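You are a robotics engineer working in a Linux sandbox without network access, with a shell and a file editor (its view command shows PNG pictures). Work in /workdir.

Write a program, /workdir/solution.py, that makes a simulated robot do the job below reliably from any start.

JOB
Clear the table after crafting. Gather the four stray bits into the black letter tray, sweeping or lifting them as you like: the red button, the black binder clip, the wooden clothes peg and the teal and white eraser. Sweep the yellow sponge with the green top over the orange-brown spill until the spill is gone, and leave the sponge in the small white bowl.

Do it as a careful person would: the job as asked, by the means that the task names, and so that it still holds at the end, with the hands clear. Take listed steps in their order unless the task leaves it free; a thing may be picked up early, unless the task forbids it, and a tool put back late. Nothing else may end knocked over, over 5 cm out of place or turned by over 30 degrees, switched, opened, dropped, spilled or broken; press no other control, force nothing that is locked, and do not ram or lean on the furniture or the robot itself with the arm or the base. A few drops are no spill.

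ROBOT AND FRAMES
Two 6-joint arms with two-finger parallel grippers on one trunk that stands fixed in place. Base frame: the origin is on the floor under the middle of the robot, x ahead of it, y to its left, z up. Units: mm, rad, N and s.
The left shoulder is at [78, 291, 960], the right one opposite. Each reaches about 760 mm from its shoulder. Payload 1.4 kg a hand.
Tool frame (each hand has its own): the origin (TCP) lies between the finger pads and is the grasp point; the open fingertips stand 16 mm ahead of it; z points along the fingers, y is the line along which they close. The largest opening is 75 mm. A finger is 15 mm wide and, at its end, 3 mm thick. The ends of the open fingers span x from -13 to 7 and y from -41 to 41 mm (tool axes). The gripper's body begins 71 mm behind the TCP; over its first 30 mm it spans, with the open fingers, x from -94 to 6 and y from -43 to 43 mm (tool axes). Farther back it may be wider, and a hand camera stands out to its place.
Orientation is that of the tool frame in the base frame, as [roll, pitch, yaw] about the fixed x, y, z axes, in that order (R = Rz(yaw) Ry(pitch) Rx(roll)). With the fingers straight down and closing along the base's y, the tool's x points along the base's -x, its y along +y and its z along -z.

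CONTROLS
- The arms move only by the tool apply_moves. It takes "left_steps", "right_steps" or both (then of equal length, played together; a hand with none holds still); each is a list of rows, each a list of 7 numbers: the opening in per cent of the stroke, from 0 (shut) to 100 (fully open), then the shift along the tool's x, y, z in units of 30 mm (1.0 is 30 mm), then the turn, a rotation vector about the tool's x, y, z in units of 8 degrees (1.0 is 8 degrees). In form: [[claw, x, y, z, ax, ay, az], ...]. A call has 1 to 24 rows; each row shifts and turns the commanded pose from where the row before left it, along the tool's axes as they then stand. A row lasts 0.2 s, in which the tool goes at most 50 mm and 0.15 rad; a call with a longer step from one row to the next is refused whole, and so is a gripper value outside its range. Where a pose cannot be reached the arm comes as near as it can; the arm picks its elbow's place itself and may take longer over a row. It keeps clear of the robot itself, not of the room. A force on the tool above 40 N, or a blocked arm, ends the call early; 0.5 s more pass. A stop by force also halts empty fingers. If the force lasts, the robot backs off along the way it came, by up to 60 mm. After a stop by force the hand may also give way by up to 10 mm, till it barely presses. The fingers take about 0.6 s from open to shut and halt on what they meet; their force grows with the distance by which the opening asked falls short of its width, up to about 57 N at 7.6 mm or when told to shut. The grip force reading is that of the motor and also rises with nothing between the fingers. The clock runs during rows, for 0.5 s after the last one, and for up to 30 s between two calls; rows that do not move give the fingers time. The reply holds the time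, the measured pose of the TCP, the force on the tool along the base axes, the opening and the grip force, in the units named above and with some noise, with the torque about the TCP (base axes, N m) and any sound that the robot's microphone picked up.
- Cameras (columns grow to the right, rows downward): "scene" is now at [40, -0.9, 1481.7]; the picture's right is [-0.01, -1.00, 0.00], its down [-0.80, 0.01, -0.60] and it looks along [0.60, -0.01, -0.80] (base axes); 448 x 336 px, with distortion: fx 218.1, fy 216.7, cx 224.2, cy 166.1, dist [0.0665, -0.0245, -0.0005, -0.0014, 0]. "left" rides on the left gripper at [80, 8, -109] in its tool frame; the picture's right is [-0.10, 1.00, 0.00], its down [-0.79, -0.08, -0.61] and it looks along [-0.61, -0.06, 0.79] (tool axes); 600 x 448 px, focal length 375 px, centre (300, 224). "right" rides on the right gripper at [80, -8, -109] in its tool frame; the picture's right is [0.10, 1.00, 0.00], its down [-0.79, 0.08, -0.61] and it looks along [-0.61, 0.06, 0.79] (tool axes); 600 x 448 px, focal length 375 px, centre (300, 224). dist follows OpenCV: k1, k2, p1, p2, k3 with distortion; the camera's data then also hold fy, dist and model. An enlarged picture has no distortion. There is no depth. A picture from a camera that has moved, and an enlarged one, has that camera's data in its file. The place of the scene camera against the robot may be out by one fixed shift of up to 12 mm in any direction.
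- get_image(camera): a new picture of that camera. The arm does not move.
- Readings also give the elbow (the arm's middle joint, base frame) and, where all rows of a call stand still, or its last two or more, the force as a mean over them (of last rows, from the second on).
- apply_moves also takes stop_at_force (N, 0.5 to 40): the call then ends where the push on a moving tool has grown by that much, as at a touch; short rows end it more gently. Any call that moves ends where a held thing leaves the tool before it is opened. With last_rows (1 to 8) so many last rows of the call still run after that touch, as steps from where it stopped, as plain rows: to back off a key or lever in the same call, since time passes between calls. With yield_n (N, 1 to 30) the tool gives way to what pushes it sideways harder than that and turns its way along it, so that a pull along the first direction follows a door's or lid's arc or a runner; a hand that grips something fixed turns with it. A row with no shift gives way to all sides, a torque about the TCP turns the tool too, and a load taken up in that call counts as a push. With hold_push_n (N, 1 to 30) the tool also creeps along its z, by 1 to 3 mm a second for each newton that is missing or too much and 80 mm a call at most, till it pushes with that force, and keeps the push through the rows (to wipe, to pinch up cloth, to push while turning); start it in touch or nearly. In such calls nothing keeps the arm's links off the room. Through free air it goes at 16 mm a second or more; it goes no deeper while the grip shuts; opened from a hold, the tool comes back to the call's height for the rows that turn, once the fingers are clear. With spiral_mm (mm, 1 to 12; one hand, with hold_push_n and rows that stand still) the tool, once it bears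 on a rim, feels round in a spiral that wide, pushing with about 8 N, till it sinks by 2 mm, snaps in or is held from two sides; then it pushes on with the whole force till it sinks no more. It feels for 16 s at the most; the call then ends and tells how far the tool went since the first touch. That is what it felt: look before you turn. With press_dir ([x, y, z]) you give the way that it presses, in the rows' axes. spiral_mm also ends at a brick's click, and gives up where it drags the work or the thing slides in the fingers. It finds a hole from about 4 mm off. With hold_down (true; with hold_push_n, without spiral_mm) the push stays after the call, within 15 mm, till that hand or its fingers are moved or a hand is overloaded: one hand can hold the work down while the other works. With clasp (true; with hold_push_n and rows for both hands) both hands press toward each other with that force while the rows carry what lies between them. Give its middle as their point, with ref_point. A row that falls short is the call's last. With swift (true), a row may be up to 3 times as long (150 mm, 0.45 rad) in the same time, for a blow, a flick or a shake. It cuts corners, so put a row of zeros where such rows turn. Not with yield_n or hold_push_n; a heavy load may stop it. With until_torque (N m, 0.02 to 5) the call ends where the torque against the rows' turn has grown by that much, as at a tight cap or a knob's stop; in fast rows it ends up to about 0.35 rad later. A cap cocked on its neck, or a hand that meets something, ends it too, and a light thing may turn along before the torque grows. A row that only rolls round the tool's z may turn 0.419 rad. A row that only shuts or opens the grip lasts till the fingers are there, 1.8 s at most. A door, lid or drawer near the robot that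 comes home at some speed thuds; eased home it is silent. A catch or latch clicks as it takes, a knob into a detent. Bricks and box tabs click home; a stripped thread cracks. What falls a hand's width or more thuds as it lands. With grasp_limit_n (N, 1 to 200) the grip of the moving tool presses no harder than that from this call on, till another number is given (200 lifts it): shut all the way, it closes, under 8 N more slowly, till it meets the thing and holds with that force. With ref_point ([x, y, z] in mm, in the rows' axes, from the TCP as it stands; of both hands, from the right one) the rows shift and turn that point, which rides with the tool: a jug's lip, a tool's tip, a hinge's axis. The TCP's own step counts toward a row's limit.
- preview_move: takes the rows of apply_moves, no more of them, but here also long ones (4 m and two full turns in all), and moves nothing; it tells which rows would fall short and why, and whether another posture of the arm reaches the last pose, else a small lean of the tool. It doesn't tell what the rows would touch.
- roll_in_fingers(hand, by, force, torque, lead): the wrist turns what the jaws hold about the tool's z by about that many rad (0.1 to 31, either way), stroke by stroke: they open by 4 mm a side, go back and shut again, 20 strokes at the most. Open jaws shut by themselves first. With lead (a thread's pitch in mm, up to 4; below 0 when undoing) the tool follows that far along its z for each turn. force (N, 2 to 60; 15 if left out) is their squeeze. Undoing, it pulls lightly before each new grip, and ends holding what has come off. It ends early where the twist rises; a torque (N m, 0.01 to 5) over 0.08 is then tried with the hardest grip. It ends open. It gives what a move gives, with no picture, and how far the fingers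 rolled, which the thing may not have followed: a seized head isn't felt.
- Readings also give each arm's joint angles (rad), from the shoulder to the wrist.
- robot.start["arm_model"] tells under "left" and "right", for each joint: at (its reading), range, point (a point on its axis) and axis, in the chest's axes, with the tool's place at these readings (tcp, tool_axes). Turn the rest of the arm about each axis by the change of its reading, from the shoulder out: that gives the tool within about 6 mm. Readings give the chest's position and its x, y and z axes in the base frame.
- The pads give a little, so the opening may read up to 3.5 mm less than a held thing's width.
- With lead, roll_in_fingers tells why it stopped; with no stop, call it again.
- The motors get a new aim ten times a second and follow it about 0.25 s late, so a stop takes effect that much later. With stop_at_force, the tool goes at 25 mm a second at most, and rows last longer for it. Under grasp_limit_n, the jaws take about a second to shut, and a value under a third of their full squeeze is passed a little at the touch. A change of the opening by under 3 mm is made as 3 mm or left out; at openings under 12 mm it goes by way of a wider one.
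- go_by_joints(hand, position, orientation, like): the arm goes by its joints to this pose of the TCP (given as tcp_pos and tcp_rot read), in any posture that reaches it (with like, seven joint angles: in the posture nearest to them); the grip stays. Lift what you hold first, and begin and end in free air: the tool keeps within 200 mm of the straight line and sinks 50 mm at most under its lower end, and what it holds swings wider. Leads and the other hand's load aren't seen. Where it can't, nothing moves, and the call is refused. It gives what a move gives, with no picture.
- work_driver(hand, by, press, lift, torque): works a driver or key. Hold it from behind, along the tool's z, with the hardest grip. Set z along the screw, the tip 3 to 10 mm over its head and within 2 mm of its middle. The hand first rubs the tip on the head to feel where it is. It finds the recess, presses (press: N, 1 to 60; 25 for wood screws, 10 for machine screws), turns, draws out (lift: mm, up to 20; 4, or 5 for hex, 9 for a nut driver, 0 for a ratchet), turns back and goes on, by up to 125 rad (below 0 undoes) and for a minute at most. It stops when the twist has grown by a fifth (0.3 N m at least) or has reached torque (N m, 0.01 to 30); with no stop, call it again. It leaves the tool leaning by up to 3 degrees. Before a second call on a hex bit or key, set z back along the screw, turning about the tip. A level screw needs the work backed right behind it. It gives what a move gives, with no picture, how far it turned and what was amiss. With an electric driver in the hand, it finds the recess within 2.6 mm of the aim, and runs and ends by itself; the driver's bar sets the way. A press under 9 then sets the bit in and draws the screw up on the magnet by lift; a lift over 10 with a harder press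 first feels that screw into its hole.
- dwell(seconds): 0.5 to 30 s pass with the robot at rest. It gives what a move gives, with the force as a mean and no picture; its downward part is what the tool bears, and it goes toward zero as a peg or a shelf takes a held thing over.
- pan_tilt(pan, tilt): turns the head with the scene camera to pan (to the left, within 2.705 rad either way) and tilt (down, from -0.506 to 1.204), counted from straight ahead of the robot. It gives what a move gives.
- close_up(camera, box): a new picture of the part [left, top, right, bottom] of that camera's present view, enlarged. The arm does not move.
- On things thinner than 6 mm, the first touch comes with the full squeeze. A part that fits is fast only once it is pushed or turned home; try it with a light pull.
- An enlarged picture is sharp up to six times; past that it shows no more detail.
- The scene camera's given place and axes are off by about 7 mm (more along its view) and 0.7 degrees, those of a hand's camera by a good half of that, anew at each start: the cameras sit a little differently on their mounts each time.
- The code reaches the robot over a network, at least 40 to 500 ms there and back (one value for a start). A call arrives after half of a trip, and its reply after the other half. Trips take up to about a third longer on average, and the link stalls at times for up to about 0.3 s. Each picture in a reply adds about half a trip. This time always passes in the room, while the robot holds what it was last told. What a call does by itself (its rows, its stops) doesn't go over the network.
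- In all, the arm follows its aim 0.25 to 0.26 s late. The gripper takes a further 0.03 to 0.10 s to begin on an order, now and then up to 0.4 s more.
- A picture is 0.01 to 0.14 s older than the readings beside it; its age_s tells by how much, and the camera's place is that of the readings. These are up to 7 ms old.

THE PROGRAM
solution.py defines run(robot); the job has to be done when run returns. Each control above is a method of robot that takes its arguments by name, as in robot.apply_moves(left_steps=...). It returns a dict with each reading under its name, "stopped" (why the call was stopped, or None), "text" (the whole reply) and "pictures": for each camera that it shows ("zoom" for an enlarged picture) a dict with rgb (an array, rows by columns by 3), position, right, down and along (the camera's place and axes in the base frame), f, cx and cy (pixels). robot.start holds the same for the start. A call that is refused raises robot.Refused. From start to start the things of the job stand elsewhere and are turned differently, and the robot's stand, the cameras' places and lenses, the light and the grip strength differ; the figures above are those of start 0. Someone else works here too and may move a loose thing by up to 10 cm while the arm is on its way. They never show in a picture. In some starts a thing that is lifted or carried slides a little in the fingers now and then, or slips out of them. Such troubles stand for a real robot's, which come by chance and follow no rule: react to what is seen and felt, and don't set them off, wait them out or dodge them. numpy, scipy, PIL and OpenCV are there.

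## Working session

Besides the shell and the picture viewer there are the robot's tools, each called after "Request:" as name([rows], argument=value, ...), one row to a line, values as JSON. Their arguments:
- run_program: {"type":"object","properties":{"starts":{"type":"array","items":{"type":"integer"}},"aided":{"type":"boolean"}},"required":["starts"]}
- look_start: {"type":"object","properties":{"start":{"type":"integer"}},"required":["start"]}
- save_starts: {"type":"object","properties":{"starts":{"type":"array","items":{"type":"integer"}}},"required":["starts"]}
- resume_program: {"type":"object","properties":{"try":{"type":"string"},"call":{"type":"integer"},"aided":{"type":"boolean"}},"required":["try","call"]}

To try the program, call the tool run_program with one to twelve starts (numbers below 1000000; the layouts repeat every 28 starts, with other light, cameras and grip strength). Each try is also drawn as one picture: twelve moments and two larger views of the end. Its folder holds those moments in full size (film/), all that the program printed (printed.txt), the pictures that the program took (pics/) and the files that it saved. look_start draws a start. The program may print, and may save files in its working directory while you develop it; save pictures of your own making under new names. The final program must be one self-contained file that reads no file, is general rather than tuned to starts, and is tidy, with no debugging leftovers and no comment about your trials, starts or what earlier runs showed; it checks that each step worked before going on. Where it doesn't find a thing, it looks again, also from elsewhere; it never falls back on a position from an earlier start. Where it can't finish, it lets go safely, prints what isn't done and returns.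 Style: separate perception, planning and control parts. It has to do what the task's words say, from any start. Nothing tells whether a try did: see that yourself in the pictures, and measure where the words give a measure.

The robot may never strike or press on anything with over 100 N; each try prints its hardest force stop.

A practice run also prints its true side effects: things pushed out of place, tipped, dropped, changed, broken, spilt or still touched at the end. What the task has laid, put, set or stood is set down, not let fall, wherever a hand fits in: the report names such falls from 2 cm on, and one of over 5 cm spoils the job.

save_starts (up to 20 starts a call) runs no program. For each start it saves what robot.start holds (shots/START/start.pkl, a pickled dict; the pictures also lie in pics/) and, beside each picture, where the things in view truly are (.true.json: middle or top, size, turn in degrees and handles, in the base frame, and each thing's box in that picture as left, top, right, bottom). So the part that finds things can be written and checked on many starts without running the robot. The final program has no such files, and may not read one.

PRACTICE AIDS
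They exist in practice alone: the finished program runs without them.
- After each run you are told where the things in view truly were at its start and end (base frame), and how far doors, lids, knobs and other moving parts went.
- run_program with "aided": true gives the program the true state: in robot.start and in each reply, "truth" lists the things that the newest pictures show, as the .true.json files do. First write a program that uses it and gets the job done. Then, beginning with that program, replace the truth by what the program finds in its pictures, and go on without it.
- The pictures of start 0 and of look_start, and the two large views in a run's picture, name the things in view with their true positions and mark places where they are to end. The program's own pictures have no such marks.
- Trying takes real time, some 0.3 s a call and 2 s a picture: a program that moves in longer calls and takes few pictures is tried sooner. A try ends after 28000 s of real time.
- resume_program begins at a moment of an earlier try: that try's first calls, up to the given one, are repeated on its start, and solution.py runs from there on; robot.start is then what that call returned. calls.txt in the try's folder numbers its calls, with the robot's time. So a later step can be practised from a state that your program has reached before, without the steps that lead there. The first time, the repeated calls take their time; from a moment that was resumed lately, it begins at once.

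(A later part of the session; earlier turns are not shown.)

```bash
cd /workdir/dev; sed -n 290,560p p2_see.py
```

```text
            points = walls @ turned + (places * (1, 1, 0) + UP * TABLE_Z)[:, None]
            outward = normals @ turned * (1.5 + 0.7 * pitch)
            facing = np.sum((self.position - points) * outward, axis=-1) > 0.0     # these walls show their foot
            points[..., 2] += height * ~facing
            contrast = self.sample(darkness, points - outward) - self.sample(darkness, points + outward)
            votes = np.mean(contrast * np.where(facing, 0.5, 1.0), axis=1)
            tray = replace(tray, place=places[np.argmax(votes)])
        return tray if votes.max() > 0.15 else None

    def in_tray(self, name):
        """Whether a patch of a bit's colour, and of about its size, lies on the tray's floor."""
        shape = SHAPES[name][0]
        if shape.colour == "black":
            return False
        mask = self.classes[shape.colour] & self.tray_floor & ~self.blind
        for patch in self.patches(mask, 3.0):
            (_, sides, _) = cv2.minAreaRect(self.on_plane(patch, TABLE_Z)[:, :2].astype(np.float32))
            if 0.4 < max(sides) / shape.size[0] < 1.3 and min(sides) > 5.0:
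                return True
        return False

    def sponge_in(self, bowl):
        """Whether the sponge's middle is seen over the bowl's middle, where it can only rest in the bowl."""
        patches = self.patches(self.classes["sponge"] & ~self.blind, 3.0, least=200)
        middles = [self.on_plane(patch.mean(axis=0), bowl.floor + bowl.shape.size[2] + 12.0) for patch in patches]
        return any(np.linalg.norm((middle - bowl.foot)[:2]) < 24.0 for middle in middles)

    def remains(self, spill):
        """The points in and around a spill's place that are still tinted, or None if it is not in view."""
        low, high = spill.min(axis=0) - 30.0, spill.max(axis=0) + 30.0
        grid = np.stack(np.broadcast_arrays(np.arange(low[0], high[0], 2.0)[:, None],
                                            np.arange(low[1], high[1], 2.0), TABLE_Z), axis=-1)
        covered = grown(self.blind | self.tray | ~self.table, 3)
        if self.sample(covered, spill).mean() > 0.01:
            return None
        colours = self.sample(self.relative, grid)
        seen = (~self.sample(covered, grid) & (colours.mean(axis=2) > 0.45)).astype(np.float32)
        tints = (colours[..., 0] - colours[..., 2]) / colours.mean(axis=2)
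        tints = cv2.GaussianBlur(tints * seen, (0, 0), 1.5) / (cv2.GaussianBlur(seen, (0, 0), 1.5) + 1e-6)
        return grid[(seen > 0) & (tints > np.percentile(tints[seen > 0], 40) + 0.04)]

    def stains(self, colour, things):
        """Patches of this colour on the open table, each as the points that it covers."""
        mask = self.classes[colour] & self.table & ~self.blind & ~self.tray
        for thing in things:
            mask &= ~self.view.hull_mask(self.to_camera(thing.to_base(thing.shape.body)), grow=3)
        return [self.on_plane(patch, TABLE_Z) for patch in self.patches(mask, 3.0, least=6)]

    def front_edge(self):
        """x of the table's front edge: where the wooden floor gives way to the table."""
        across = np.arange(-450.0, 451.0, 15.0)
        ahead = np.arange(*WORK_AREA[0], 1.0)
        grid = np.stack(np.broadcast_arrays(ahead[:, None], across, TABLE_Z), axis=-1)
        bare = (np.abs(self.sample(self.relative, grid) - 1).max(axis=2) < 0.2).mean(axis=1)
        return ahead[np.argmax(bare > 0.6 * bare.max())]

    def fingertip(self, expected):
        """The pixel of a fingertip's apex near the expected one, if it stands out from the table."""
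        half = round(0.075 * self.view.focal)
        left, top = np.round(expected).astype(int) - half
        window = self.light[max(top, 0):top + 2 * half, max(left, 0):left + 2 * half]
        if window.shape != (2 * half,) * 2:
            return None
        window = cv2.resize(window, None, fx=4, fy=4)
        background = window[:3 * half]
        dark = window < (np.median(background) + np.percentile(window, 10)) / 2
        count, labels = cv2.connectedComponents(dark.astype(np.uint8))
        if count < 2 or not dark[-1].any() or np.percentile(background, 30) < 0.6:
            return None
        rows, columns = np.nonzero(labels == np.bincount(labels[-1][dark[-1]]).argmax())
        below = rows - rows.min()
        if rows.min() < 8 or np.ptp(columns[below < 1.2 * half]) > 3.0 * half:
            return None
        return np.array([columns[below < 0.25 * half].mean() + 0.5, rows.min()]) / 4 + (left - 0.5, top - 0.5)


@dataclass(eq=False)
class Landmark:
    """A thing that stayed in one place while it was seen from several sides."""
    thing: Thing
    sightings: list


class Calibration:
    """Least-squares estimate of the errors of both arms and all cameras, from all that was seen."""
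    ARM_SPREAD = np.r_[np.radians([2.5] * 6), [15.0] * 3, [3.0] * 3, np.radians([0.5] * 3)]
    SPREAD = {"scene": np.r_[[9.0] * 3, np.radians([0.8] * 3)], "left": ARM_SPREAD, "right": ARM_SPREAD}

    def __init__(self, start):
        self.arms = {side: Kinematics(start, side) for side in SIDES}
        self.mounts = {}
        for side, arm in self.arms.items():
            position, axes = camera_pose(start["pictures"][side])
            self.mounts[side] = (arm.tool.T @ (position - arm.tcp), arm.tool.T @ axes)
        self.errors = {source: np.zeros(len(spread)) for source, spread in self.SPREAD.items()}
        self.settled = False
        self.landmarks = {side: [] for side in SIDES}
        self.fingertips = {side: [] for side in SIDES}

    def start_over(self, side, landmarks):
        """Forgets what was learnt about one arm."""
        self.landmarks[side], self.fingertips[side] = landmarks, []
        self.errors[side] = np.zeros(len(self.ARM_SPREAD))
        self.arms[side].offsets, self.arms[side].shift = np.zeros(6), np.zeros(3)

    def joints_at_picture(self, side, picture, near):
        position, axes = camera_pose(picture)
        tool = axes @ self.mounts[side][1].T
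        return self.arms[side].joints_of_reading((position - tool @ self.mounts[side][0], tool), near)

    def mount(self, side):
        """Pose of a hand's camera in its tool frame."""
        position, axes = self.mounts[side]
        return position + self.errors[side][9:12], axes @ turn(self.errors[side][12:])

    def from_tool(self, side, points):
        position, axes = self.mount(side)
        return (points - position) @ axes

    def cameras(self, source, views):
        if source == "scene":
            positions, axes = (np.array(part) for part in zip(*(view.read_pose for view in views)))
            return positions + self.errors[source][:3], axes @ turn(self.errors[source][3:])
        positions, tools = self.arms[source].true_pose(np.array([view.joints[source] for view in views]))
        position, axes = self.mount(source)
        return positions + tools @ position, tools @ axes

    def camera(self, view):
        positions, axes = self.cameras(view.source, [view])
        return positions[0], axes[0]

    def solve(self):
        marks = self.landmarks["left"] + self.landmarks["right"]
        groups = {source: [(mark.thing, sighting) for mark in marks for sighting in mark.sightings
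                           if sighting.view.source == source] for source in self.SPREAD}
        spread = np.concatenate(list(self.SPREAD.values()) + [(10.0, 10.0, 0.2)] * len(marks))
        first = np.concatenate(list(self.errors.values()) + [mark.thing.place for mark in marks])

        def misses(scaled):
            *errors, places = np.split(first + scaled * spread, np.cumsum([len(s) for s in self.SPREAD.values()]))
            self.errors = dict(zip(self.SPREAD, errors))
            for side, arm in self.arms.items():
                arm.offsets, arm.shift = self.errors[side][:6], self.errors[side][6:9]
            for mark, place in zip(marks, places.reshape(-1, 3)):
                mark.thing.place = place
            parts = [self.errors[source] / self.SPREAD[source] for source in self.SPREAD] + [0.01 * scaled]
            parts += [self.outline_misses(source, group) for source, group in groups.items() if group]
            return np.concatenate(parts + [self.fingertip_misses(side) for side in SIDES if self.fingertips[side]])

        misses(least_squares(misses, np.zeros(len(first)), max_nfev=25, ftol=1e-4).x)

    def outline_misses(self, source, group):
        """Outlines against the shapes; single bad extents, and bad sightings as a whole, count less."""
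        rows = []
        for (thing, sighting), position, axes in zip(group, *self.cameras(source, [s.view for _, s in group])):
            in_camera = (thing.corners_seen_from(position) - position) @ axes
            spread = 0.6 + 1.2 * sighting.depth / sighting.view.focal + 0.008 * thing.shape.size[0]
            off = (outline_extents(in_camera) - sighting.extents) * in_camera[0, 2] / spread
            rows.append((off - 0.5 * off[sighting.trusted].mean()) * sighting.trusted)
        rows = np.array(rows)
        rows /= (1 + (rows / 1.5) ** 2) ** 0.25
        size = (rows ** 2).mean(axis=1, keepdims=True) + 1e-9
        return (rows * np.sqrt(np.log1p(size) / size)).ravel()

    def fingertip_misses(self, side):
        """Fingertips must project to where they were seen."""
        points, rays = (np.array(part) for part in zip(*self.fingertips[side]))
        in_camera = self.from_tool(side, points)
        return np.arcsinh((in_camera - rays * in_camera[:, 2:])[:, :2].ravel() / 0.5)


class Observer:
    """Keeps the newest known place of each thing on the table."""

    def __init__(self, start):
        self.calibration = Calibration(start)
        self.things = {}
        self.table_edge = WORK_AREA[0][0]

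    def study(self, view):
        sure = self.calibration.settled or view.source == "scene"
        camera = self.calibration.camera(view)
        return Study(view, camera, self.table_edge, self.robot_mask(view, camera, 0.01 if sure else 0.035),
                     self.things.get("tray"), 0.02 if sure else 0.1)

    def robot_mask(self, view, camera, margin):
        """The part of a view that the robot's own hands and arms cover."""
        cube = prism(mirrored([(45.0, 45.0), (-45.0, 45.0)]), -45.0, 45.0)
        solids = []
        for side in SIDES if view.source == "scene" else (view.source,):
            arm = self.calibration.arms[side]
            position, tool = arm.true_pose(view.joints[side])
            parts = [finger_corners(view.gaps[side], -1), finger_corners(view.gaps[side], 1), HAND_BODY]
            if view.source == "scene":
                parts.append(HAND_CAMERA)
                joints = arm.skeleton(view.joints[side])
                solids += [np.r_[a + cube, b + cube] for a, b in zip(joints, joints[1:])]
            solids += [part @ tool.T + position for part in parts]
        grow = round(view.focal * margin)
        return np.any([view.hull_mask((solid - camera[0]) @ camera[1], grow) for solid in solids], axis=0)

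    def note_table(self, view):
        """Records the table's front edge and the tray, which all further study of a view builds on."""
        self.table_edge = WORK_AREA[0][0]
        self.table_edge = self.study(view).front_edge()
        study = self.study(view)
        self.note(study, ["tray"])
        self.follow(study, "tray")

    def note_bearings(self, study, landmarks):
        """Refines the calibration by a hand camera's view of its own fingertips and of landmarks."""
        side, gap = study.view.source, study.view.gaps[study.view.source]
        for finger in (-1, 1):
            point = np.array([FINGERTIP_APEX[0], finger * (gap / 2 + FINGERTIP_APEX[1]), TIP])
            pixel = study.fingertip(study.view.pixels(self.calibration.from_tool(side, point)))
            if pixel is not None:
                self.calibration.fingertips[side].append((point, study.view.rays(pixel)))
        for name, landmark in landmarks.items():
            sighting = self.sight(study, name)
            if sighting and sighting.trusted.sum() >= 18:
                landmark.sightings.append(sighting)
        self.calibration.solve()

    def sight(self, study, name):
        """The likeliest sighting of a thing: a good fit, wholly in view, near its last place."""
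        def moved(sighting):
            return np.linalg.norm(sighting.thing.foot - self.things[name].foot) if name in self.things else 100.0
        sightings = study.find(name)
        if name in BITS:
            larger = [self.things[other] for other in ("sponge", "bowl") if other in self.things]
            sightings = [s for s in sightings if all(other.beside(s.thing.foot) > 15.0 for other in larger)]
        if name == "sponge" and "bowl" in self.things:
            bowl = self.things["bowl"]
            on_bowl = study.find(name, floor=bowl.floor + bowl.shape.size[2] - WALL)
            sightings = ([s for s in sightings if bowl.beside(s.thing.foot) > 0.0]
                         + [s for s in on_bowl if bowl.beside(s.thing.foot) < 0.0])
        sightings = [s for s in sightings if s.doubt < (1.5 if moved(s) < 25.0 else 1.0 - 0.05 * np.sum(~s.trusted))]
        return min(sightings, key=lambda s: s.doubt + 0.03 * np.sum(~s.trusted) + moved(s) / 300, default=None)

    def note(self, study, names, least_trusted=11):
        """Records the places of those of these things that the view shows, and returns their sightings."""
        sightings = {name: self.sight(study, name) for name in names}
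        sightings = {name: s for name, s in sightings.items() if s and s.trusted.sum() >= least_trusted}
        self.things.update({name: sighting.thing for name, sighting in sightings.items()})
        return sightings

    def refine(self, study, names):
        """Corrects the places of those of these things that show wholly and about where they were."""
        for name in names:
            sighting = self.sight(study, name)
            if sighting and sighting.trusted.sum() >= 22 and self.things[name].beside(sighting.thing.foot) < 10.0:
                self.things[name] = sighting.thing

    def follow(self, study, name):
        """Follows the tray or the bowl by its edges; false if it is not near its last place."""
        find = study.find_walls if name == "tray" else study.find_rim
        thing = find(self.things[name]) if name in self.things else None
        if thing is not None:
            self.things[name] = thing
        return thing is not None

    def find_spill(self, study):
        """The points of the largest brown puddle that is no part of a known thing, or None."""
        stains = [stain for stain in study.stains("brown", self.things.values())
                  if 25 < np.ptp(stain[:, :2], axis=0).min() and np.ptp(stain, axis=0).max() < 140]
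        return max(stains, key=len, default=None)
```

```bash
cd /workdir/dev; cat p3_plan.py
```

```text
# ======================================================================================
# Planning
# ======================================================================================

HOVER = 95.0                # lifted by this much, fingers and held things clear the tray's walls
SKIM = 25.0                 # the sponge is lifted by this much between strokes
NUDGE = 15.0                # the tray is slid this far from a bit that lies against it
SIGHT_LINE = np.array([-0.37, 0.0, 0.93])      # from a hand's camera past its fingertips, in tool axes
CAMERA_ON_TOOL = np.array([80.0, 0.0, -110.0])


def raised(pose, height):
    return pose[0] + UP * height, pose[1]


def placed(points, pose):
    """Tool-frame points in the base frame, for one pose or many."""
    return points @ pose[1].swapaxes(-1, -2) + pose[0][..., None, :]


def leaning_out(arm, point, angles):
    """Turns that swing downward fingers away from the shoulder, which lets the arm reach farther."""
    return turn(-np.multiply.outer(angles, heading(arm.azimuth(point) + np.pi / 2)))


def tip_corners(gap):
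    corners = np.r_[finger_corners(gap, -1), finger_corners(gap, 1)]
    return corners[corners[:, 2] == TIP]


def hovering(pose):
    """The pose above or below this one at which the fingertips are at the height for travelling."""
    return raised(pose, TABLE_Z + HOVER - pose[0][2] - TIP * pose[1][2, 2])


def parking_pose(side):
    """Beside the robot, out of the head's view of the table."""
    outward = 1.0 if side == "left" else -1.0
    return np.array([200.0, outward * 570.0, TABLE_Z + 210.0]), turn_z(outward * 0.5) @ DOWN


def hand_points(gap):
    """Points on the underside of the hand, in the tool frame; closest together near the fingertips."""
    points = [HAND_BODY[HAND_BODY[:, 2] > -100], HAND_CAMERA[HAND_CAMERA[:, 2] > -100]]
    points = [part[np.unique(np.round(part / 20), axis=0, return_index=True)[1]] for part in points]
    for side in (-1, 1):
        tip, root = finger_corners(gap, side)[:8].reshape(2, 2, 2, 3)
        for share in (0.0, 0.06, 0.13, 0.22, 0.33, 0.45, 0.6, 0.8, 1.0):
            heel, edge = tip + share * (root - tip)
            points += list(np.linspace(heel, edge, 2 + int(7 * share)))
    return np.concatenate(points)


def clearance(points, obstacles):
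    """Least distance of each set of points to the obstacles."""
    return np.min([np.full(points.shape[:-2], 100.0)] + [o.distance(points).min(axis=-1) for o in obstacles], axis=0)


def best_in_reach(arm, poses, scores, heights=(0.0, HOVER)):
    """Index of the best-scoring pose that the arm reaches at all these heights above it, or None."""
    order = np.argsort(-scores)[:np.sum(np.isfinite(scores))]
    for batch in np.array_split(order, len(order) // 300 + 1) if len(order) else ():
        worth = scores[batch].copy()
        for height in heights:
            joints, reached = arm.reach(raised((poses[0][batch], poses[1][batch]), height))
            worth = np.where(reached, worth - 3.0 * np.maximum(0.9 - joints[:, 2], 0.0), -np.inf)
        if np.isfinite(worth.max()):
            return batch[np.argmax(worth)]
    return None


def plan_view(arm, point, swivel, distance):
    """A pose from which the hand's camera sees a point, with the hand turned by `swivel` from the arm's line."""
    leans, swivels = combinations(np.arange(0.0, 0.9, 0.07), swivel * np.array([1.0, 0.7, 0.4]))
    rotations = leaning_out(arm, point, leans) @ turn_z(arm.azimuth(point) + swivels) @ DOWN
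    positions = point - rotations @ (CAMERA_ON_TOOL + distance * SIGHT_LINE)
    lowest = placed(hand_points(STROKE), (positions, rotations))[..., 2].min(axis=1)
    positions[:, 2] += np.maximum(TABLE_Z + HOVER + 5.0 - lowest, 0.0)
    best = best_in_reach(arm, (positions, rotations), -8.0 * leans - 3.0 * np.abs(swivels - swivel), heights=(0.0,))
    return None if best is None else (positions[best], rotations[best])


def search_points(side):
    """Points that together show one half of the table, also where the tray hides it from the head."""
    outward = 1.0 if side == "left" else -1.0
    return [np.array([x, outward * y, TABLE_Z])
            for x, y in ((420, 420), (400, 190), (470, 20), (590, 190), (700, 60), (640, 380))]


@dataclass(frozen=True)
class Grip:
    """How a thing may be taken."""
    offsets: tuple      # places for the pads along its length, counted from the best one
    ways: int           # number of evenly spread hand yaws that suit it
    openings: tuple     # the widest is best
    widest: float       # fingers that hold it properly are no farther apart
    most_roll: float    # sideways lean of the hand at which both fingers still meet it
    force: float
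    tips: float = 0.0   # height of the fingertips above the table
    shut_to: float = 0.0


GRIPS = {
    "button": Grip((0.0,), 24, (40.0, 32.0), 26.0, 0.0, 20.0),
    "clip": Grip((0.0,), 2, (48.0, 38.0), 31.0, 0.35, 12.0),
    "peg": Grip((0.0, 10.0, -10.0, 18.0), 2, (36.0, 26.0), 22.0, 0.3, 15.0),
    "eraser": Grip((0.0, -10.0, 10.0), 2, (46.0, 34.0), 28.0, 0.25, 20.0),
    "sponge": Grip((0.0,), 2, (STROKE,), 66.0, 0.15, 9.0, tips=9.0, shut_to=24.0),
}
HAND_TURNS = np.linspace(-np.pi, np.pi, 24, endpoint=False)


@dataclass(eq=False)
class Grasp:
    thing: Thing
    pose: tuple
    opening: float
    room: float

    def is_like(self, other):
        return (self.opening == other.opening and np.linalg.norm(self.pose[0] - other.pose[0]) < 14.0
                and np.linalg.norm(turn_vector(self.pose[1].T @ other.pose[1])) < 0.2)

    def room_from(self, obstacles):
        return clearance(placed(hand_points(self.opening), self.pose), obstacles)

    def carried_to(self, feet, turns, tilt=np.eye(3)):
        """Tool poses that set the held thing on these points, turned by these angles and then tilted."""
        rotations = tilt @ turn_z(turns)
        return feet + rotations @ (self.pose[0] - self.thing.foot), rotations @ self.pose[1]

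    def thing_at(self, pose):
        """The held thing, with the tool at this pose."""
        rotation = pose[1] @ self.pose[1].T
        foot = pose[0] + rotation @ (self.thing.foot - self.pose[0])
        return replace(self.thing, place=np.r_[foot[:2], self.thing.yaw + turn_vector(rotation)[2]], floor=foot[2])

    def points(self):
        """The undersides of the hand and of the held thing, in the tool frame."""
        corners = self.thing.shape.body[:24]
        underside = self.thing.to_base(np.concatenate([corners * (share, 1, 1) for share in (1.0, 0.6, 0.2)]))
        return np.r_[hand_points(self.opening), (underside - self.pose[0]) @ self.pose[1]]


def plan_grasp(arm, thing, obstacles, table_edge, like=None, bound_for=()):
    """The grasp with most room, the best view and least lean, or None.

    Given tool axes `like`, it prefers a hand turned alike. Given points `bound_for`, it prefers a lean
    with which the arm can also hold the thing upright there, turned in many ways.
    """
    grip = GRIPS[thing.name]
    pitches, rolls = combinations(np.linspace(-0.7, 0.7, 15), np.unique(np.linspace(-1, 1, 9) * grip.most_roll))
    leans = DOWN @ turn(np.outer(pitches, (0, 1, 0))) @ turn(np.outer(rolls, (1, 0, 0)))
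    merits = -9.0 * np.abs(pitches) - 16.0 * np.abs(rolls)
    for point in bound_for:
        turned = turn_z(HAND_TURNS)[:, None] @ leans
        merits += 4.0 * np.sqrt(np.minimum(arm.reach((point - TIP * turned[..., 2], turned))[1].sum(axis=0), 5))

    offsets, yaws, lean, openings = combinations(
        grip.offsets, thing.yaw + np.arange(grip.ways) * 2 * np.pi / grip.ways, np.arange(len(leans)), grip.openings)
    rotations = turn_z(yaws) @ leans[lean]
    height = min(thing.shape.size[2] / 2, 10.0)
    pads = np.array([1.5 - 0.68 * height, 0.0, TIP - height])      # the middle of a finger's face at that height
    positions = thing.to_base(np.outer(thing.shape.hold + offsets, (1, 0, 0))) - rotations @ pads
    rooms, over_edge = np.zeros(len(yaws)), np.zeros(len(yaws))
    for opening in grip.openings:
        these = openings == opening
        tips = placed(tip_corners(opening), (positions[these], rotations[these])).min(axis=1)
        positions[these, 2] += thing.floor + grip.tips - tips[:, 2]
        over_edge[these] = tips[:, 0] < table_edge + 4.0
        points = placed(hand_points(opening), (positions[these], rotations[these]))
        rooms[these] = np.where(points[..., 2].min(axis=1) < thing.floor - 0.1, -100.0, clearance(points, obstacles))
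    to_camera = positions + rotations @ CAMERA_ON_TOOL + UP * thing.shape.size[2] - thing.middle
    views = clearance(thing.middle + to_camera[:, None] * np.linspace(0.15, 0.6, 8)[:, None], obstacles)
    scores = (np.minimum(rooms, 14.0) + 2.0 * np.minimum(rooms, 5.0) + 0.6 * np.clip(views, 0.0, 14.0) + merits[lean]
              - 0.15 * np.abs(offsets) + 0.4 * openings - 6.0 * over_edge)
    if like is not None:
        scores -= 12.0 * np.linalg.norm(turn_vector(like.T @ rotations), axis=1)
    best = best_in_reach(arm, (positions, rotations), np.where(rooms > -2.0, scores, -np.inf))
    return None if best is None else Grasp(thing, (positions[best], rotations[best]), openings[best], rooms[best])


def plan_hover(arm, grasp):
    """A pose high over a grasp, turned alike, from which the camera sees the whole thing."""
    position, rotation = raised(grasp.pose, HOVER)
    to_thing, way = grasp.thing.middle - position - rotation @ CAMERA_ON_TOOL, rotation @ SIGHT_LINE
    aside = to_thing - way * to_thing[2] / way[2]
    poses = [(position + share * aside, rotation) for share in (1.0, 0.5)]
    return next((pose for pose in poses if arm.reach(pose)[1]), (position, rotation))


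def plan_nudge(arm, thing, tray):
    """Two tool poses between which the open fingers, passing over a bit, slide the tray away from it; or None."""
    halves, own = np.array(tray.shape.size[:2]) / 2, tray.to_own(thing.foot)[:2]
    side = np.arange(2) == np.argmax(np.abs(own) - halves)
    way = turn_z(tray.yaw) @ np.r_[-np.sign(own) * side, 0.0]
    wall = tray.to_base(np.r_[np.where(side, np.sign(own) * halves, np.clip(own, 45 - halves, halves - 45)), 36.0])
    yaws, leans = combinations(tray.yaw + HAND_TURNS, np.arange(0.0, 0.65, 0.1))
    rotations = leaning_out(arm, wall, leans) @ turn_z(yaws) @ DOWN
    points = placed(hand_points(STROKE), (wall - TIP * rotations[..., 2], rotations))
    ahead = np.where(points[..., 2] < tray.floor + tray.shape.size[2] + 5.0, (points - wall) @ way, 0.0).max(axis=1)
    ends = wall - TIP * rotations[..., 2] + np.outer(NUDGE - ahead, way)
    best = best_in_reach(arm, (ends, rotations), -ahead - 20.0 * leans)
    return None if best is None else [(ends[best] - back * way, rotations[best]) for back in (NUDGE + 15.0, 0.0)]


def plan_tray_place(arm, grasp, tray, gathered):
    """A tool pose that sets the held bit well inside the tray, apart from the bits already there."""
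    along, across, turns = combinations(np.linspace(-90, 90, 10), np.linspace(-60, 60, 7), HAND_TURNS)
    feet = tray.to_base(np.c_[along, across, np.full(len(along), WALL)])
    for tilt in leaning_out(arm, tray.foot, np.arange(0.0, 0.65, 0.15)):
        poses = grasp.carried_to(feet, turns, tilt)
        poses[0][:, 2] += feet[:, 2] - placed(grasp.points(), poses)[..., 2].min(axis=1)
        points = placed(grasp.points(), poses)
        rooms = np.minimum(tray.distance(points, from_inside=True).min(axis=1), clearance(points, gathered) + 5.0)
        scores = (np.minimum(rooms, 30.0) - 1.5 * np.abs(turns) - 0.04 * np.abs(along)
                  - 0.02 * np.linalg.norm(feet - grasp.thing.foot, axis=1))
        best = best_in_reach(arm, poses, np.where(rooms > 10.0, scores, -np.inf))
        if best is not None:
            return poses[0][best], poses[1][best]
    return None


def tray_goals(arm, tray):
    """A point over the near part of the tray, which a bit has to be brought to."""
    return [] if tray is None else [tray.foot - 45.0 * heading(arm.azimuth(tray.foot)) + UP * HOVER]


def sponge_goals(arm, stain, bowl):
    """The farthest points that the sponge has to be brought to."""
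    goals = [] if bowl is None else [bowl.foot + UP * HOVER]
    if stain is not None and len(stain):
        middle = stain.mean(axis=0)
        goals.append(middle + 45.0 * heading(arm.azimuth(middle)) + UP * SKIM)
    return goals


def plan_strokes(arm, grasp, stain, obstacles, table_edge):
    """Pairs of tool poses between which the held sponge passes over all points of a stain.

    The strokes run away from the shoulder where they can, because the soft wrist drags less that way.
    """
    length, width, _ = grasp.thing.shape.size
    outward = heading(arm.azimuth(stain.mean(axis=0)))
    options = []
    leads = (1.0, 0.3, -0.4)
    for hand_turn, endways, lead_in, lead_out, trust in zip(*combinations(HAND_TURNS, (0, 1), leads, leads, (0.4, 0.7))):
        way = heading(grasp.thing.yaw + hand_turn + (0.0 if endways else np.pi / 2))
        way *= 1.0 if way @ outward > 0 else -1.0
        across = np.cross(UP, way)
        depth, breadth = (length, width) if endways else (width, length)
        along, beside = stain @ way, stain @ across
        spread = max(np.ptp(beside) - trust * breadth, 10.0)      # only the sponge's middle is trusted to wipe
        lanes = (beside.min() + beside.max()) / 2 + spread * np.linspace(-0.5, 0.5, 3 + int(spread / breadth))
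        first = along.min() - lead_in * depth / 2
        last = max(along.max() + lead_out * depth / 2, first + 30.0)
        feet = lanes[:, None, None] * across + np.linspace(first, last, 4)[:, None] * way + UP * TABLE_Z
        poses = grasp.carried_to(feet, hand_turn)
        room = clearance(placed(grasp.points(), poses), obstacles).min()
        if room > 4.0 and feet[..., 0].min() > table_edge + 15.0:
            score = (min(room, 25.0) + 3.0 * (lead_in + lead_out) + 5.0 * (way @ outward) - 4.0 * endways
                     - 0.7 * abs(hand_turn) - 40.0 * trust)
            options.append((score, poses[0][:, [0, -1]], poses[1]))
    for _, ends, rotation in sorted(options, key=lambda option: -option[0]):
        trial = np.r_[ends, ends + UP * SKIM, ends[:, [0, 0]] + UP * HOVER].reshape(-1, 3)
        if arm.reach((trial, np.broadcast_to(rotation, (len(trial), 3, 3))))[1].all():
            return [((start, rotation), (end, rotation)) for start, end in ends]
    return None


def plan_asides(arm, grasp, spill):
    """Tool poses that hold the sponge over the table, out of the head's line of sight to the spill."""
    middle = spill.mean(axis=0)
    for outward in np.sign(middle[1]) * np.array([210.0, 280.0]):
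        ahead, turns = combinations(np.array([0.0, -40.0, -80.0]), HAND_TURNS)
        poses = grasp.carried_to(middle + np.c_[ahead, np.full((len(ahead), 2), (outward, HOVER))], turns)
        best = best_in_reach(arm, poses, 0.05 * ahead - np.abs(turns), heights=(0.0,))
        if best is not None:
            yield poses[0][best], poses[1][best]


def plan_bowl_place(arm, grasp, bowl, obstacles):
    """A tool pose that holds the sponge in the bowl's mouth, as level as the arm's reach allows."""
    turns, tilts = combinations(HAND_TURNS, np.arange(0.0, 0.5, 0.06))
    mouth = bowl.foot + UP * bowl.shape.size[2]
    poses = grasp.carried_to(mouth, turns, leaning_out(arm, mouth, tilts))
    rooms = clearance(placed(grasp.points(), raised(poses, -20.0)), obstacles)
    best = best_in_reach(arm, poses, np.minimum(rooms, 15.0) - 30.0 * tilts - 0.5 * np.abs(turns), (-15.0, 45.0))
    return None if best is None else (poses[0][best], poses[1][best])
```

```bash
cd /workdir/dev; cat dbg.py stress.py ev.py moved.py pics.py ed.py; ls ../runs/021_start9; head -c 3000 ../runs/021_start9/printed.txt
```

```text
"""development wrappers: record every reply, print positions"""
import sys,pickle,time; sys.path.insert(0,'/workdir/dev')
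import importlib, sol; importlib.reload(sol)
from sol import *
np.set_printoptions(precision=1,suppress=True,linewidth=170)
class Rec:
    def __init__(s,robot): s._r=robot; s.start=robot.start; s.Refused=robot.Refused; s.log=[('start',{},robot.start)]
    def __getattr__(s,n):
        def f(**kw):
            r=getattr(s._r,n)(**kw); s.log.append((n,kw,r)); return r
        return f
    def save(s): pickle.dump(s.log,open('log.pkl','wb'))
def tipz(arm): return placed(tip_corners(arm.gap),arm.pose)[:,2].min()-TABLE_Z
def show(arm,tag,target=None):
    r=arm.readings; p,R=arm.pose
    e='' if target is None else f"err(tool) {target[1].T@(p-target[0])} rot {np.degrees(turn_vector(target[1].T@R))}"
    print(f"{tag} t={r['clock']} tipz {tipz(arm):.1f} {e} F {r[arm.side+'_contact_force']} gap {arm.gap} grip {r[arm.side+'_grip_force']} {r['stopped'] or ''}")
def trace(names=('settle','touch_down','shut','open_to')):
    """prints the arm's state after these Arm methods"""
    for n in names:
        def wrapd(f,n=n):
            def g(self,*a,**k):
                r=f(self,*a,**k); show(self,'  '+n,a[0] if n in('settle','go') else None); return r
            return g
        setattr(Arm,n,wrapd(getattr(Arm,n)))
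class EndOfLog(BaseException): pass
class Replay:
    """feeds a logged run back to the program"""
    class Refused(Exception): pass
    def __init__(s,run,stop=10**9): s.log=pickle.load(open(run+'/log.pkl','rb')); s.start=s.log[0][2]; s.k=0; s.stop=stop
    def __getattr__(s,n):
        def f(**kw):
            s.k+=1
            if s.k>=min(len(s.log),s.stop) or s.log[s.k][0]!=n: raise EndOfLog(s.k,n)
            return s.log[s.k][2]
        return f
class Hybrid:
    """replays a logged run up to call k, then goes on with the real (resumed) robot"""
    def __init__(s,robot,run,k): s._r=robot; s.Refused=robot.Refused; s.old=pickle.load(open('/workdir/runs/'+run+'/log.pkl','rb'))[:k+1]; s.start=s.old[0][2]; s.n=0
    def __getattr__(s,n):
        def f(**kw):
            s.n+=1
            if s.n<len(s.old):
                assert s.old[s.n][0]==n,(s.n,n,s.old[s.n][0]); return s.old[s.n][2]
            return getattr(s._r,n)(**kw)
        return f
def true(reply,name):
    return next(([round(v) for v in t['centre']] for t in reply.get('truth') or [] if t['name']==name),None)
def full(robot,patch=None,out='.'):
    """runs the real program, with a trace to trace.txt and the log to log.pkl"""
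    import contextlib,builtins
    rec=Rec(robot); f=open(out+'/trace.txt','w')
    def quiet(fn):
        def g(*a,**k):
            with contextlib.redirect_stdout(f): return fn(*a,**k)
        return g
    global show
    show=quiet(show); trace(('settle','touch_down','shut','open_to'))
    def loud(*a): builtins.print(f'[{len(rec.log)-1}]',*a); builtins.print(f'[{len(rec.log)-1}]',*a,file=f)
    sol.print=loud
    for n in ('calibrate','gather','make_room','use_sponge','wipe','check_spill','put_in_bowl','survey','search'):
        def w(fn,n=n):
            def g(self,*a):
                builtins.print(f'[{len(rec.log)-1}]',n,[x for x in a if isinstance(x,str)],file=f); r=fn(self,*a)
                if n=='survey': builtins.print('     ',{k:np.round(v.place[:2]).tolist() for k,v in self.things.items()},'in tray',list(self.gathered),self.stowed,file=f)
                if n=='check_spill': builtins.print('      left',len(self.stain),file=f)
                return r
            return g
        setattr(Job,n,w(getattr(Job,n)))
    views={}; old=Observer.study
    def study(self,view):
        st=old(self,view); k=len(rec.log)-1; tray=self.things.get('tray')
        truth=next((e[2]['truth'] for e in rec.log[::-1] if e[2].get('truth')),None)
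        views[k]=dict(k=k,view={**vars(view),'missing':None,'rgb':cv2.imencode('.png',np.round(view.rgb).astype(np.uint8))[1]},camera=(st.position,st.axes),edge=self.table_edge,
                      blind=np.packbits(st.blind),tray=None if tray is None else tray.place.copy(),slack=st.slack,truth=truth,things={n:t.place.copy() for n,t in self.things.items()})
        return st
    Observer.study=study
    if patch: patch(rec)
    try: sol.run(rec)
    finally:
        f.close(); pickle.dump(views,open(out+'/views.pkl','wb'))
        if out=='.': rec.save()
def load_views(run): return pickle.load(open(run+'/views.pkl','rb'))
def restudy(v):
    rgb=cv2.imdecode(v['view']['rgb'],1); h,w=rgb.shape[:2]; view=View(**{**v['view'],'rgb':rgb,'missing':np.zeros((h,w),bool)})
    tray=None if v['tray'] is None else Thing('tray',SHAPES['tray'][0],v['tray'])
    return Study(view,v['camera'],v['edge'],cv2.morphologyEx(np.unpackbits(v['blind'])[:h*w].reshape(h,w),cv2.MORPH_OPEN,np.ones((11,11)))>0,tray,v['slack'])
TRUE_NAMES={'button':'button','clip':'binder clip','peg':'clothes peg','eraser':'eraser','sponge':'sponge','bowl':'small bowl','tray':'letter tray'}
"""repeated grasps of one bit at random leans, set down at random places"""
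from dbg import *
def stress(robot,name,cycles,seed=0,topple=0.0,near_wall=0.0):
    rng=np.random.default_rng(seed)
    def do(self):
        self.park_both(); arm=self.arms['left']; self.persist(self.calibrate,arm); self.calibration.settled=True; self.survey()
        plan=sol.plan_grasp; want={}
        def biased(a,thing,obst,edge,like=None,goals=()):
            if like is None: like=turn_z(thing.yaw+want['flip'])@DOWN@turn([0,want['pitch'],0])@turn([want['roll'],0,0])
            return plan(a,thing,obst,edge,like,goals)
        sol.plan_grasp=biased
        def cycle_():
            self.locate(name); t=self.things[name]; a,g=self.take(name)
            local=DOWN.T@turn_z(g.thing.yaw).T@g.pose[1]; z=g.pose[1][:,2]
            info=f"pose{SHAPES[name].index(g.thing.shape)} flip{int(local[0,0]<0)} pitch{np.degrees(np.arcsin(g.pose[1][2,0])):.0f} roll{np.degrees(np.arcsin(g.pose[1][2,1])):.0f} open{g.opening:.0f} gap{a.gap}"
            for _ in range(200):
                foot=np.array([rng.uniform(self.observer.table_edge+50,600),rng.uniform(60,420),TABLE_Z]); tilt=np.eye(3)
                if rng.random()<topple: tilt=turn(heading(g.thing.yaw)*rng.choice([-1,1])*1.0)
                pose=g.carried_to(foot,np.array(rng.uniform(-1.5,1.5)),tilt); pts=placed(g.points(),pose); pose=raised(pose,TABLE_Z-pts[:,2].min())
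                room=clearance(placed(g.points(),pose),self.obstacles(name))
                if room>8 and self.things['tray'].beside(foot)<(45 if near_wall>rng.random() else 999) and a.kinematics.reach(pose)[1] and a.kinematics.reach(raised(pose,95))[1]: break
            else: pose=g.pose
            self.travel(a,hovering(pose)); a.touch_down(2.,pose[0][2],pose[0][2]-12); self.release(a); self.park(a); self.survey()
            sol.print('ok',info)
        for i in range(cycles):
            want.update(flip=rng.choice([0,np.pi]),pitch=rng.uniform(-.6,.6),roll=rng.uniform(-.4,.4)*rng.choice([0,1,1]))
            self.grasp=None
            if not self.attempt(cycle_) and self.grasp:
                g=self.grasp; local=DOWN.T@turn_z(g.thing.yaw).T@g.pose[1]
                sol.print(f"   FAIL pose{SHAPES[name].index(g.thing.shape)} flip{int(local[0,0]<0)} pitch{np.degrees(np.arcsin(g.pose[1][2,0])):.0f} roll{np.degrees(np.arcsin(g.pose[1][2,1])):.0f} open{g.opening:.0f}")
        return []
    Job.do=do
    full(robot)
"""ev.py RUNPREFIX... : last true places (aided runs)"""
from dbg import *
import glob,os
for run in [r for a in sys.argv[1:] for r in sorted(glob.glob('../runs/'+a+'*'))]:
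    L=pickle.load(open(run+'/log.pkl','rb')); last={}; first={}
    for e in L:
        for t in e[2].get('truth') or []: last[t['name']]=t; first.setdefault(t['name'],t)
    t=last['letter tray']; tray=Thing('tray',SHAPES['tray'][0],np.r_[t['centre'][:2],np.radians(t['yaw']+90)])
    o=[f"{n}:{-tray.beside(np.array(last[TRUE_NAMES[n]]['centre'])):.0f}" for n in BITS]
    d=lambda n: np.linalg.norm(np.subtract(last[n]['centre'],first[n]['centre']))
    s=np.subtract(last['sponge']['centre'],last['small bowl']['centre'])
    tr=open(run+'/trace.txt').read().split('\n')
    print(run[8:],'inside',*o,f"tray moved {d('letter tray'):.0f} bowl {d('small bowl'):.0f} sponge",s,'left',[l.split()[1] for l in tr if l.startswith('      left')])
"""when did things move?"""
import pickle,sys,numpy as np
run=sys.argv[1]; names=sys.argv[2:] or ['letter tray','small bowl']
L=pickle.load(open('../runs/'+run+'/log.pkl','rb')); last={}
for i,e in enumerate(L):
    r=e[2]
    if 'clock' in r: rd=r
    for t in r.get('truth') or []:
        if t['name'] in names:
            c=np.array(t['centre'])
            if t['name'] not in last or np.linalg.norm(c-last[t['name']])>1.5:
                last[t['name']]=c; s='left' if 'left_steps' in e[1] else 'right'
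                print(i,e[0],[k for k in e[1] if 'steps' not in k],t['name'],c,t.get('yaw'),t.get('tilt'),s,rd[s+'_tcp_pos'],rd[s+'_contact_force'],rd[s+'_finger_gap'])
"""pics.py RUN|- cols width [from] : montage of the pictures in a Rec log (index list or slice)"""
import pickle,numpy as np,cv2,sys,glob
sys.path.insert(0,'/workdir/dev')
from mont import mont
run=sys.argv[1] if sys.argv[1]!='-' else sorted(glob.glob('/workdir/runs/*_start*'))[-1]
L=pickle.load(open(run+'/log.pkl','rb')); cols=int(sys.argv[2]); w=int(sys.argv[3]); h=int(w*.747)
P=[(i,k,p) for i,e in enumerate(L) for k,p in (e[2].get('pictures') or {}).items()]
sel=sys.argv[4]
if ':' in sel:
    a,b=sel.split(':'); P=P[int(a):int(b) if b else None] if a.startswith('-') else [p for p in P if int(a)<=p[0]<=int(b or 9999)]
else: P=[p for p in P if str(p[0]) in sel.split(',')]
ims=[]
for i,k,p in P:
    im=p['rgb'][:,:,::-1]; s=min(w/im.shape[1],h/im.shape[0]); o=np.zeros((h,w,3),np.uint8)
    im=cv2.resize(im,(int(im.shape[1]*s),int(im.shape[0]*s)),interpolation=cv2.INTER_AREA if s<1 else cv2.INTER_CUBIC); o[:im.shape[0],:im.shape[1]]=im
    cv2.putText(o,f"{i} {k}",(4,16),0,0.5,(0,255,255),1); ims.append(o)
cv2.imwrite('/workdir/dev/v.png',mont(ims,cols))
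"""sub(file, old, new): exact, unique replacement"""
def sub(f,a,b):
    s=open('/workdir/dev/'+f).read(); assert s.count(a)==1,(f,s.count(a),a[:70]); open('/workdir/dev/'+f,'w').write(s.replace(a,b))
def between(f,a,b,new):
    s=open('/workdir/dev/'+f).read(); assert s.count(a)==1,(f,s.count(a),a[:70]); i=s.index(a); j=s.index(b,i+len(a)) if b else len(s); open('/workdir/dev/'+f,'w').write(s[:i]+new+s[j:])
calls.txt
film
film.png
log.pkl
pics
printed.txt
solution.py
trace.txt
views.pkl
[41] Setback: a finger has landed on top of something at the clip.
[48]    FAIL pose0 flip0 pitch11 roll0 open48
[61] Setback: a finger has landed on top of something at the clip.
[68]    FAIL pose0 flip0 pitch-11 roll0 open48
[73] Setback: the left arm does not get where it is sent.
[87] Setback: a finger has landed on top of something at the clip.
[94]    FAIL pose0 flip0 pitch-6 roll0 open48
[106] Setback: a finger has landed on top of something at the clip.
[113]    FAIL pose0 flip0 pitch6 roll0 open48
[118] Setback: the left arm does not get where it is sent.
[137] Setback: a finger has landed on top of something at the clip.
[144]    FAIL pose0 flip0 pitch11 roll0 open48
[154] Setback: a finger has landed on top of something at the clip.
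[161]    FAIL pose0 flip0 pitch-6 roll0 open48
[166] Setback: the left arm does not get where it is sent.
[180] Setback: a finger has landed on top of something at the clip.
[187]    FAIL pose0 flip0 pitch6 roll0 open48
[197] Setback: a finger has landed on top of something at the clip.
[204]    FAIL pose0 flip0 pitch-6 roll0 open48
[209] Setback: the left arm does not get where it is sent.
[232] Setback: a finger has landed on top of something at the clip.
[239]    FAIL pose0 flip0 pitch-11 roll0 open48
[249] Setback: a finger has landed on top of something at the clip.
[256]    FAIL pose0 flip0 pitch11 roll0 open48
[270] Setback: a finger has landed on top of something at the clip.
[277]    FAIL pose0 flip0 pitch-23 roll0 open48
[292] Setback: a finger has landed on top of something at the clip.
[299]    FAIL pose0 flip0 pitch-11 roll0 open48
```

```bash
cd /workdir/dev; head -60 ../runs/021_start9/trace.txt; python moved.py 021_start10 'letter tray'; python moved.py 021_start9 'letter tray' 'binder clip'
```

```text
[4] calibrate []
[4] survey []
      {'tray': [512.0, 58.0], 'bowl': [589.0, -314.0], 'button': [393.0, 300.0], 'clip': [371.0, 241.0], 'peg': [532.0, 243.0], 'eraser': [483.0, 340.0], 'sponge': [430.0, -405.0]} in tray [] False
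[23] survey []
      {'tray': [513.0, 63.0], 'bowl': [586.0, -309.0], 'button': [395.0, 307.0], 'clip': [372.0, 248.0], 'peg': [534.0, 249.0], 'eraser': [485.0, 346.0], 'sponge': [427.0, -399.0]} in tray [] False
[26] survey []
      {'tray': [513.0, 63.0], 'bowl': [586.0, -309.0], 'button': [395.0, 307.0], 'clip': [372.0, 248.0], 'peg': [534.0, 249.0], 'eraser': [485.0, 347.0], 'sponge': [427.0, -399.0]} in tray [] False
  open_to t=49.2 tipz 97.6  F [-4.0, 0.8, -0.5] gap 48.0 grip 0.1 
  settle t=56.8 tipz 33.7 err(tool) [0.7 0.2 1.4] rot [ 0.1 -0.2  0.2] F [1.4, 0.3, 0.4] gap 48.0 grip 0.1 
  touch_down t=62.2 tipz 9.8  F [-0.3, 1.1, 4.7] gap 48.0 grip 0.1 
[41] Setback: a finger has landed on top of something at the clip.
  open_to t=65.9 tipz 95.0  F [0.7, 0.2, -3.0] gap 75.0 grip 0.0 
[45] survey []
      {'tray': [513.0, 63.0], 'bowl': [586.0, -309.0], 'button': [395.0, 307.0], 'clip': [372.0, 248.0], 'peg': [534.0, 250.0], 'eraser': [485.0, 347.0], 'sponge': [427.0, -399.0]} in tray [] False
[48]    FAIL pose0 flip0 pitch11 roll0 open48
  open_to t=74.7 tipz 94.7  F [-3.5, 0.7, -0.3] gap 48.0 grip 0.0 
  open_to t=77.0 tipz 93.2  F [3.7, 0.0, -1.0] gap 48.0 grip 0.1 
  settle t=81.0 tipz 35.3 err(tool) [-0.2 -0.9 -0.5] rot [0.4 0.1 0. ] F [0.2, 0.5, 1.6] gap 48.0 grip 0.2 
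  touch_down t=88.2 tipz 9.0  F [0.8, 0.9, 5.6] gap 48.0 grip 0.0 
[61] Setback: a finger has landed on top of something at the clip.
  open_to t=91.8 tipz 93.6  F [0.2, 2.1, -1.7] gap 75.0 grip 0.1 
[65] survey []
      {'tray': [512.0, 63.0], 'bowl': [586.0, -309.0], 'button': [395.0, 307.0], 'clip': [372.0, 248.0], 'peg': [534.0, 250.0], 'eraser': [486.0, 347.0], 'sponge': [427.0, -399.0]} in tray [] False
[68]    FAIL pose0 flip0 pitch-11 roll0 open48
[73] Setback: the left arm does not get where it is sent.
[74] survey []
      {'tray': [513.0, 63.0], 'bowl': [586.0, -309.0], 'button': [395.0, 307.0], 'clip': [372.0, 248.0], 'peg': [534.0, 250.0], 'eraser': [485.0, 347.0], 'sponge': [427.0, -399.0]} in tray [] False
  open_to t=109.7 tipz 96.8  F [-0.7, 0.1, 0.3] gap 48.0 grip 0.0 
  settle t=113.6 tipz 34.9 err(tool) [-1.4  0.3  0.2] rot [-0.  -0.2  0.2] F [0.7, 1.0, 1.6] gap 48.0 grip 0.0 
  touch_down t=120.8 tipz 8.9  F [-1.3, 0.5, 6.6] gap 48.0 grip 0.1 
[87] Setback: a finger has landed on top of something at the clip.
  open_to t=124.3 tipz 94.9  F [-0.9, 0.9, -2.1] gap 75.0 grip 0.0 
[91] survey []
      {'tray': [513.0, 63.0], 'bowl': [586.0, -309.0], 'button': [395.0, 307.0], 'clip': [372.0, 248.0], 'peg': [534.0, 249.0], 'eraser': [485.0, 347.0], 'sponge': [427.0, -399.0]} in tray [] False
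[94]    FAIL pose0 flip0 pitch-6 roll0 open48
  open_to t=133.1 tipz 99.2  F [-4.4, 0.8, 0.5] gap 48.0 grip 0.2 
  settle t=140.8 tipz 34.9 err(tool) [ 0.8 -0.8  0.1] rot [-0.  -0.1 -0.1] F [-3.5, 1.6, 1.5] gap 48.0 grip 0.0 
  touch_down t=146.6 tipz 8.9  F [-0.6, 1.0, 4.3] gap 48.0 grip 0.1 
[106] Setback: a finger has landed on top of something at the clip.
  open_to t=150.1 tipz 95.7  F [1.5, 0.6, -0.5] gap 75.0 grip 0.0 
[110] survey []
      {'tray': [512.0, 63.0], 'bowl': [586.0, -309.0], 'button': [395.0, 307.0], 'clip': [372.0, 248.0], 'peg': [534.0, 250.0], 'eraser': [485.0, 347.0], 'sponge': [427.0, -399.0]} in tray [] False
[113]    FAIL pose0 flip0 pitch6 roll0 open48
[118] Setback: the left arm does not get where it is sent.
[119] survey []
      {'tray': [512.0, 63.0], 'bowl': [586.0, -309.0], 'button': [395.0, 307.0], 'clip': [372.0, 248.0], 'peg': [534.0, 249.0], 'eraser': [485.0, 347.0], 'sponge': [427.0, -399.0]} in tray [] False
  open_to t=168.3 tipz 99.2  F [-3.9, 0.2, 0.4] gap 48.0 grip 0.1 
  settle t=173.1 tipz 33.8 err(tool) [-0.9  0.4  0.9] rot [-0.3 -0.   0.1] F [1.6, 0.1, 0.6] gap 48.0 grip 0.1 
  settle t=179.8 tipz 35.8 err(tool) [ 1.3  1.2 -0.6] rot [-0. -0.  0.] F [1.2, -0.1, 1.1] gap 48.0 grip 0.1 
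  touch_down t=185.4 tipz 9.7  F [0.3, 0.3, 4.8] gap 48.0 grip 0.1 
[137] Setback: a finger has landed on top of something at the clip.
  open_to t=188.9 tipz 94.8  F [-1.2, 0.7, -2.5] gap 75.0 grip 0.1 
[141] survey []
      {'tray': [513.0, 63.0], 'bowl': [586.0, -309.0], 'button': [395.0, 307.0], 'clip': [372.0, 248.0], 'peg': [534.0, 250.0], 'eraser': [485.0, 347.0], 'sponge': [427.0, -399.0]} in tray [] False
[144]    FAIL pose0 flip0 pitch11 roll0 open48
  open_to t=197.7 tipz 95.6  F [-3.4, 0.7, -0.2] gap 48.0 grip 0.1 
  settle t=202.0 tipz 34.2 err(tool) [0.1 0.9 0.7] rot [ 0.1 -0.  -0.3] F [-4.4, 0.6, 1.6] gap 48.0 grip 0.1 
  touch_down t=209.0 tipz 8.9  F [-1.7, 0.6, 5.5] gap 48.0 grip 0.4 
[154] Setback: a finger has landed on top of something at the clip.
  open_to t=212.5 tipz 95.0  F [-1.5, -0.5, -1.9] gap 75.0 grip 0.1 
0 start [] letter tray [490.   0. 792.] -90.0 0 right [300.4, -142.0, 1016.9] [-0.3, -0.4, -0.2] 74.9
15 apply_moves [] letter tray [522. -20. 793.] -90.0 0 left [447.0, 128.1, 874.8] [-4.5, 2.1, -1.5] 74.9
16 get_image ['camera'] letter tray [534. -27. 792.] -90.0 0 right [200.1, -568.6, 970.8] [-0.7, 2.1, -1.6] 74.9
17 apply_moves [] letter tray [536. -28. 792.] -90.0 0 left [504.1, 193.5, 866.1] [4.6, -2.0, 0.4] 74.9
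0 start [] letter tray [503.  60. 792.] 96.0 0 right [263.3, -67.2, 1016.5] [-1.2, -0.1, 0.1] 75.0
0 start [] binder clip [372. 236. 772.] 12.0 0 right [263.3, -67.2, 1016.5] [-1.2, -0.1, 0.1] 75.0
```

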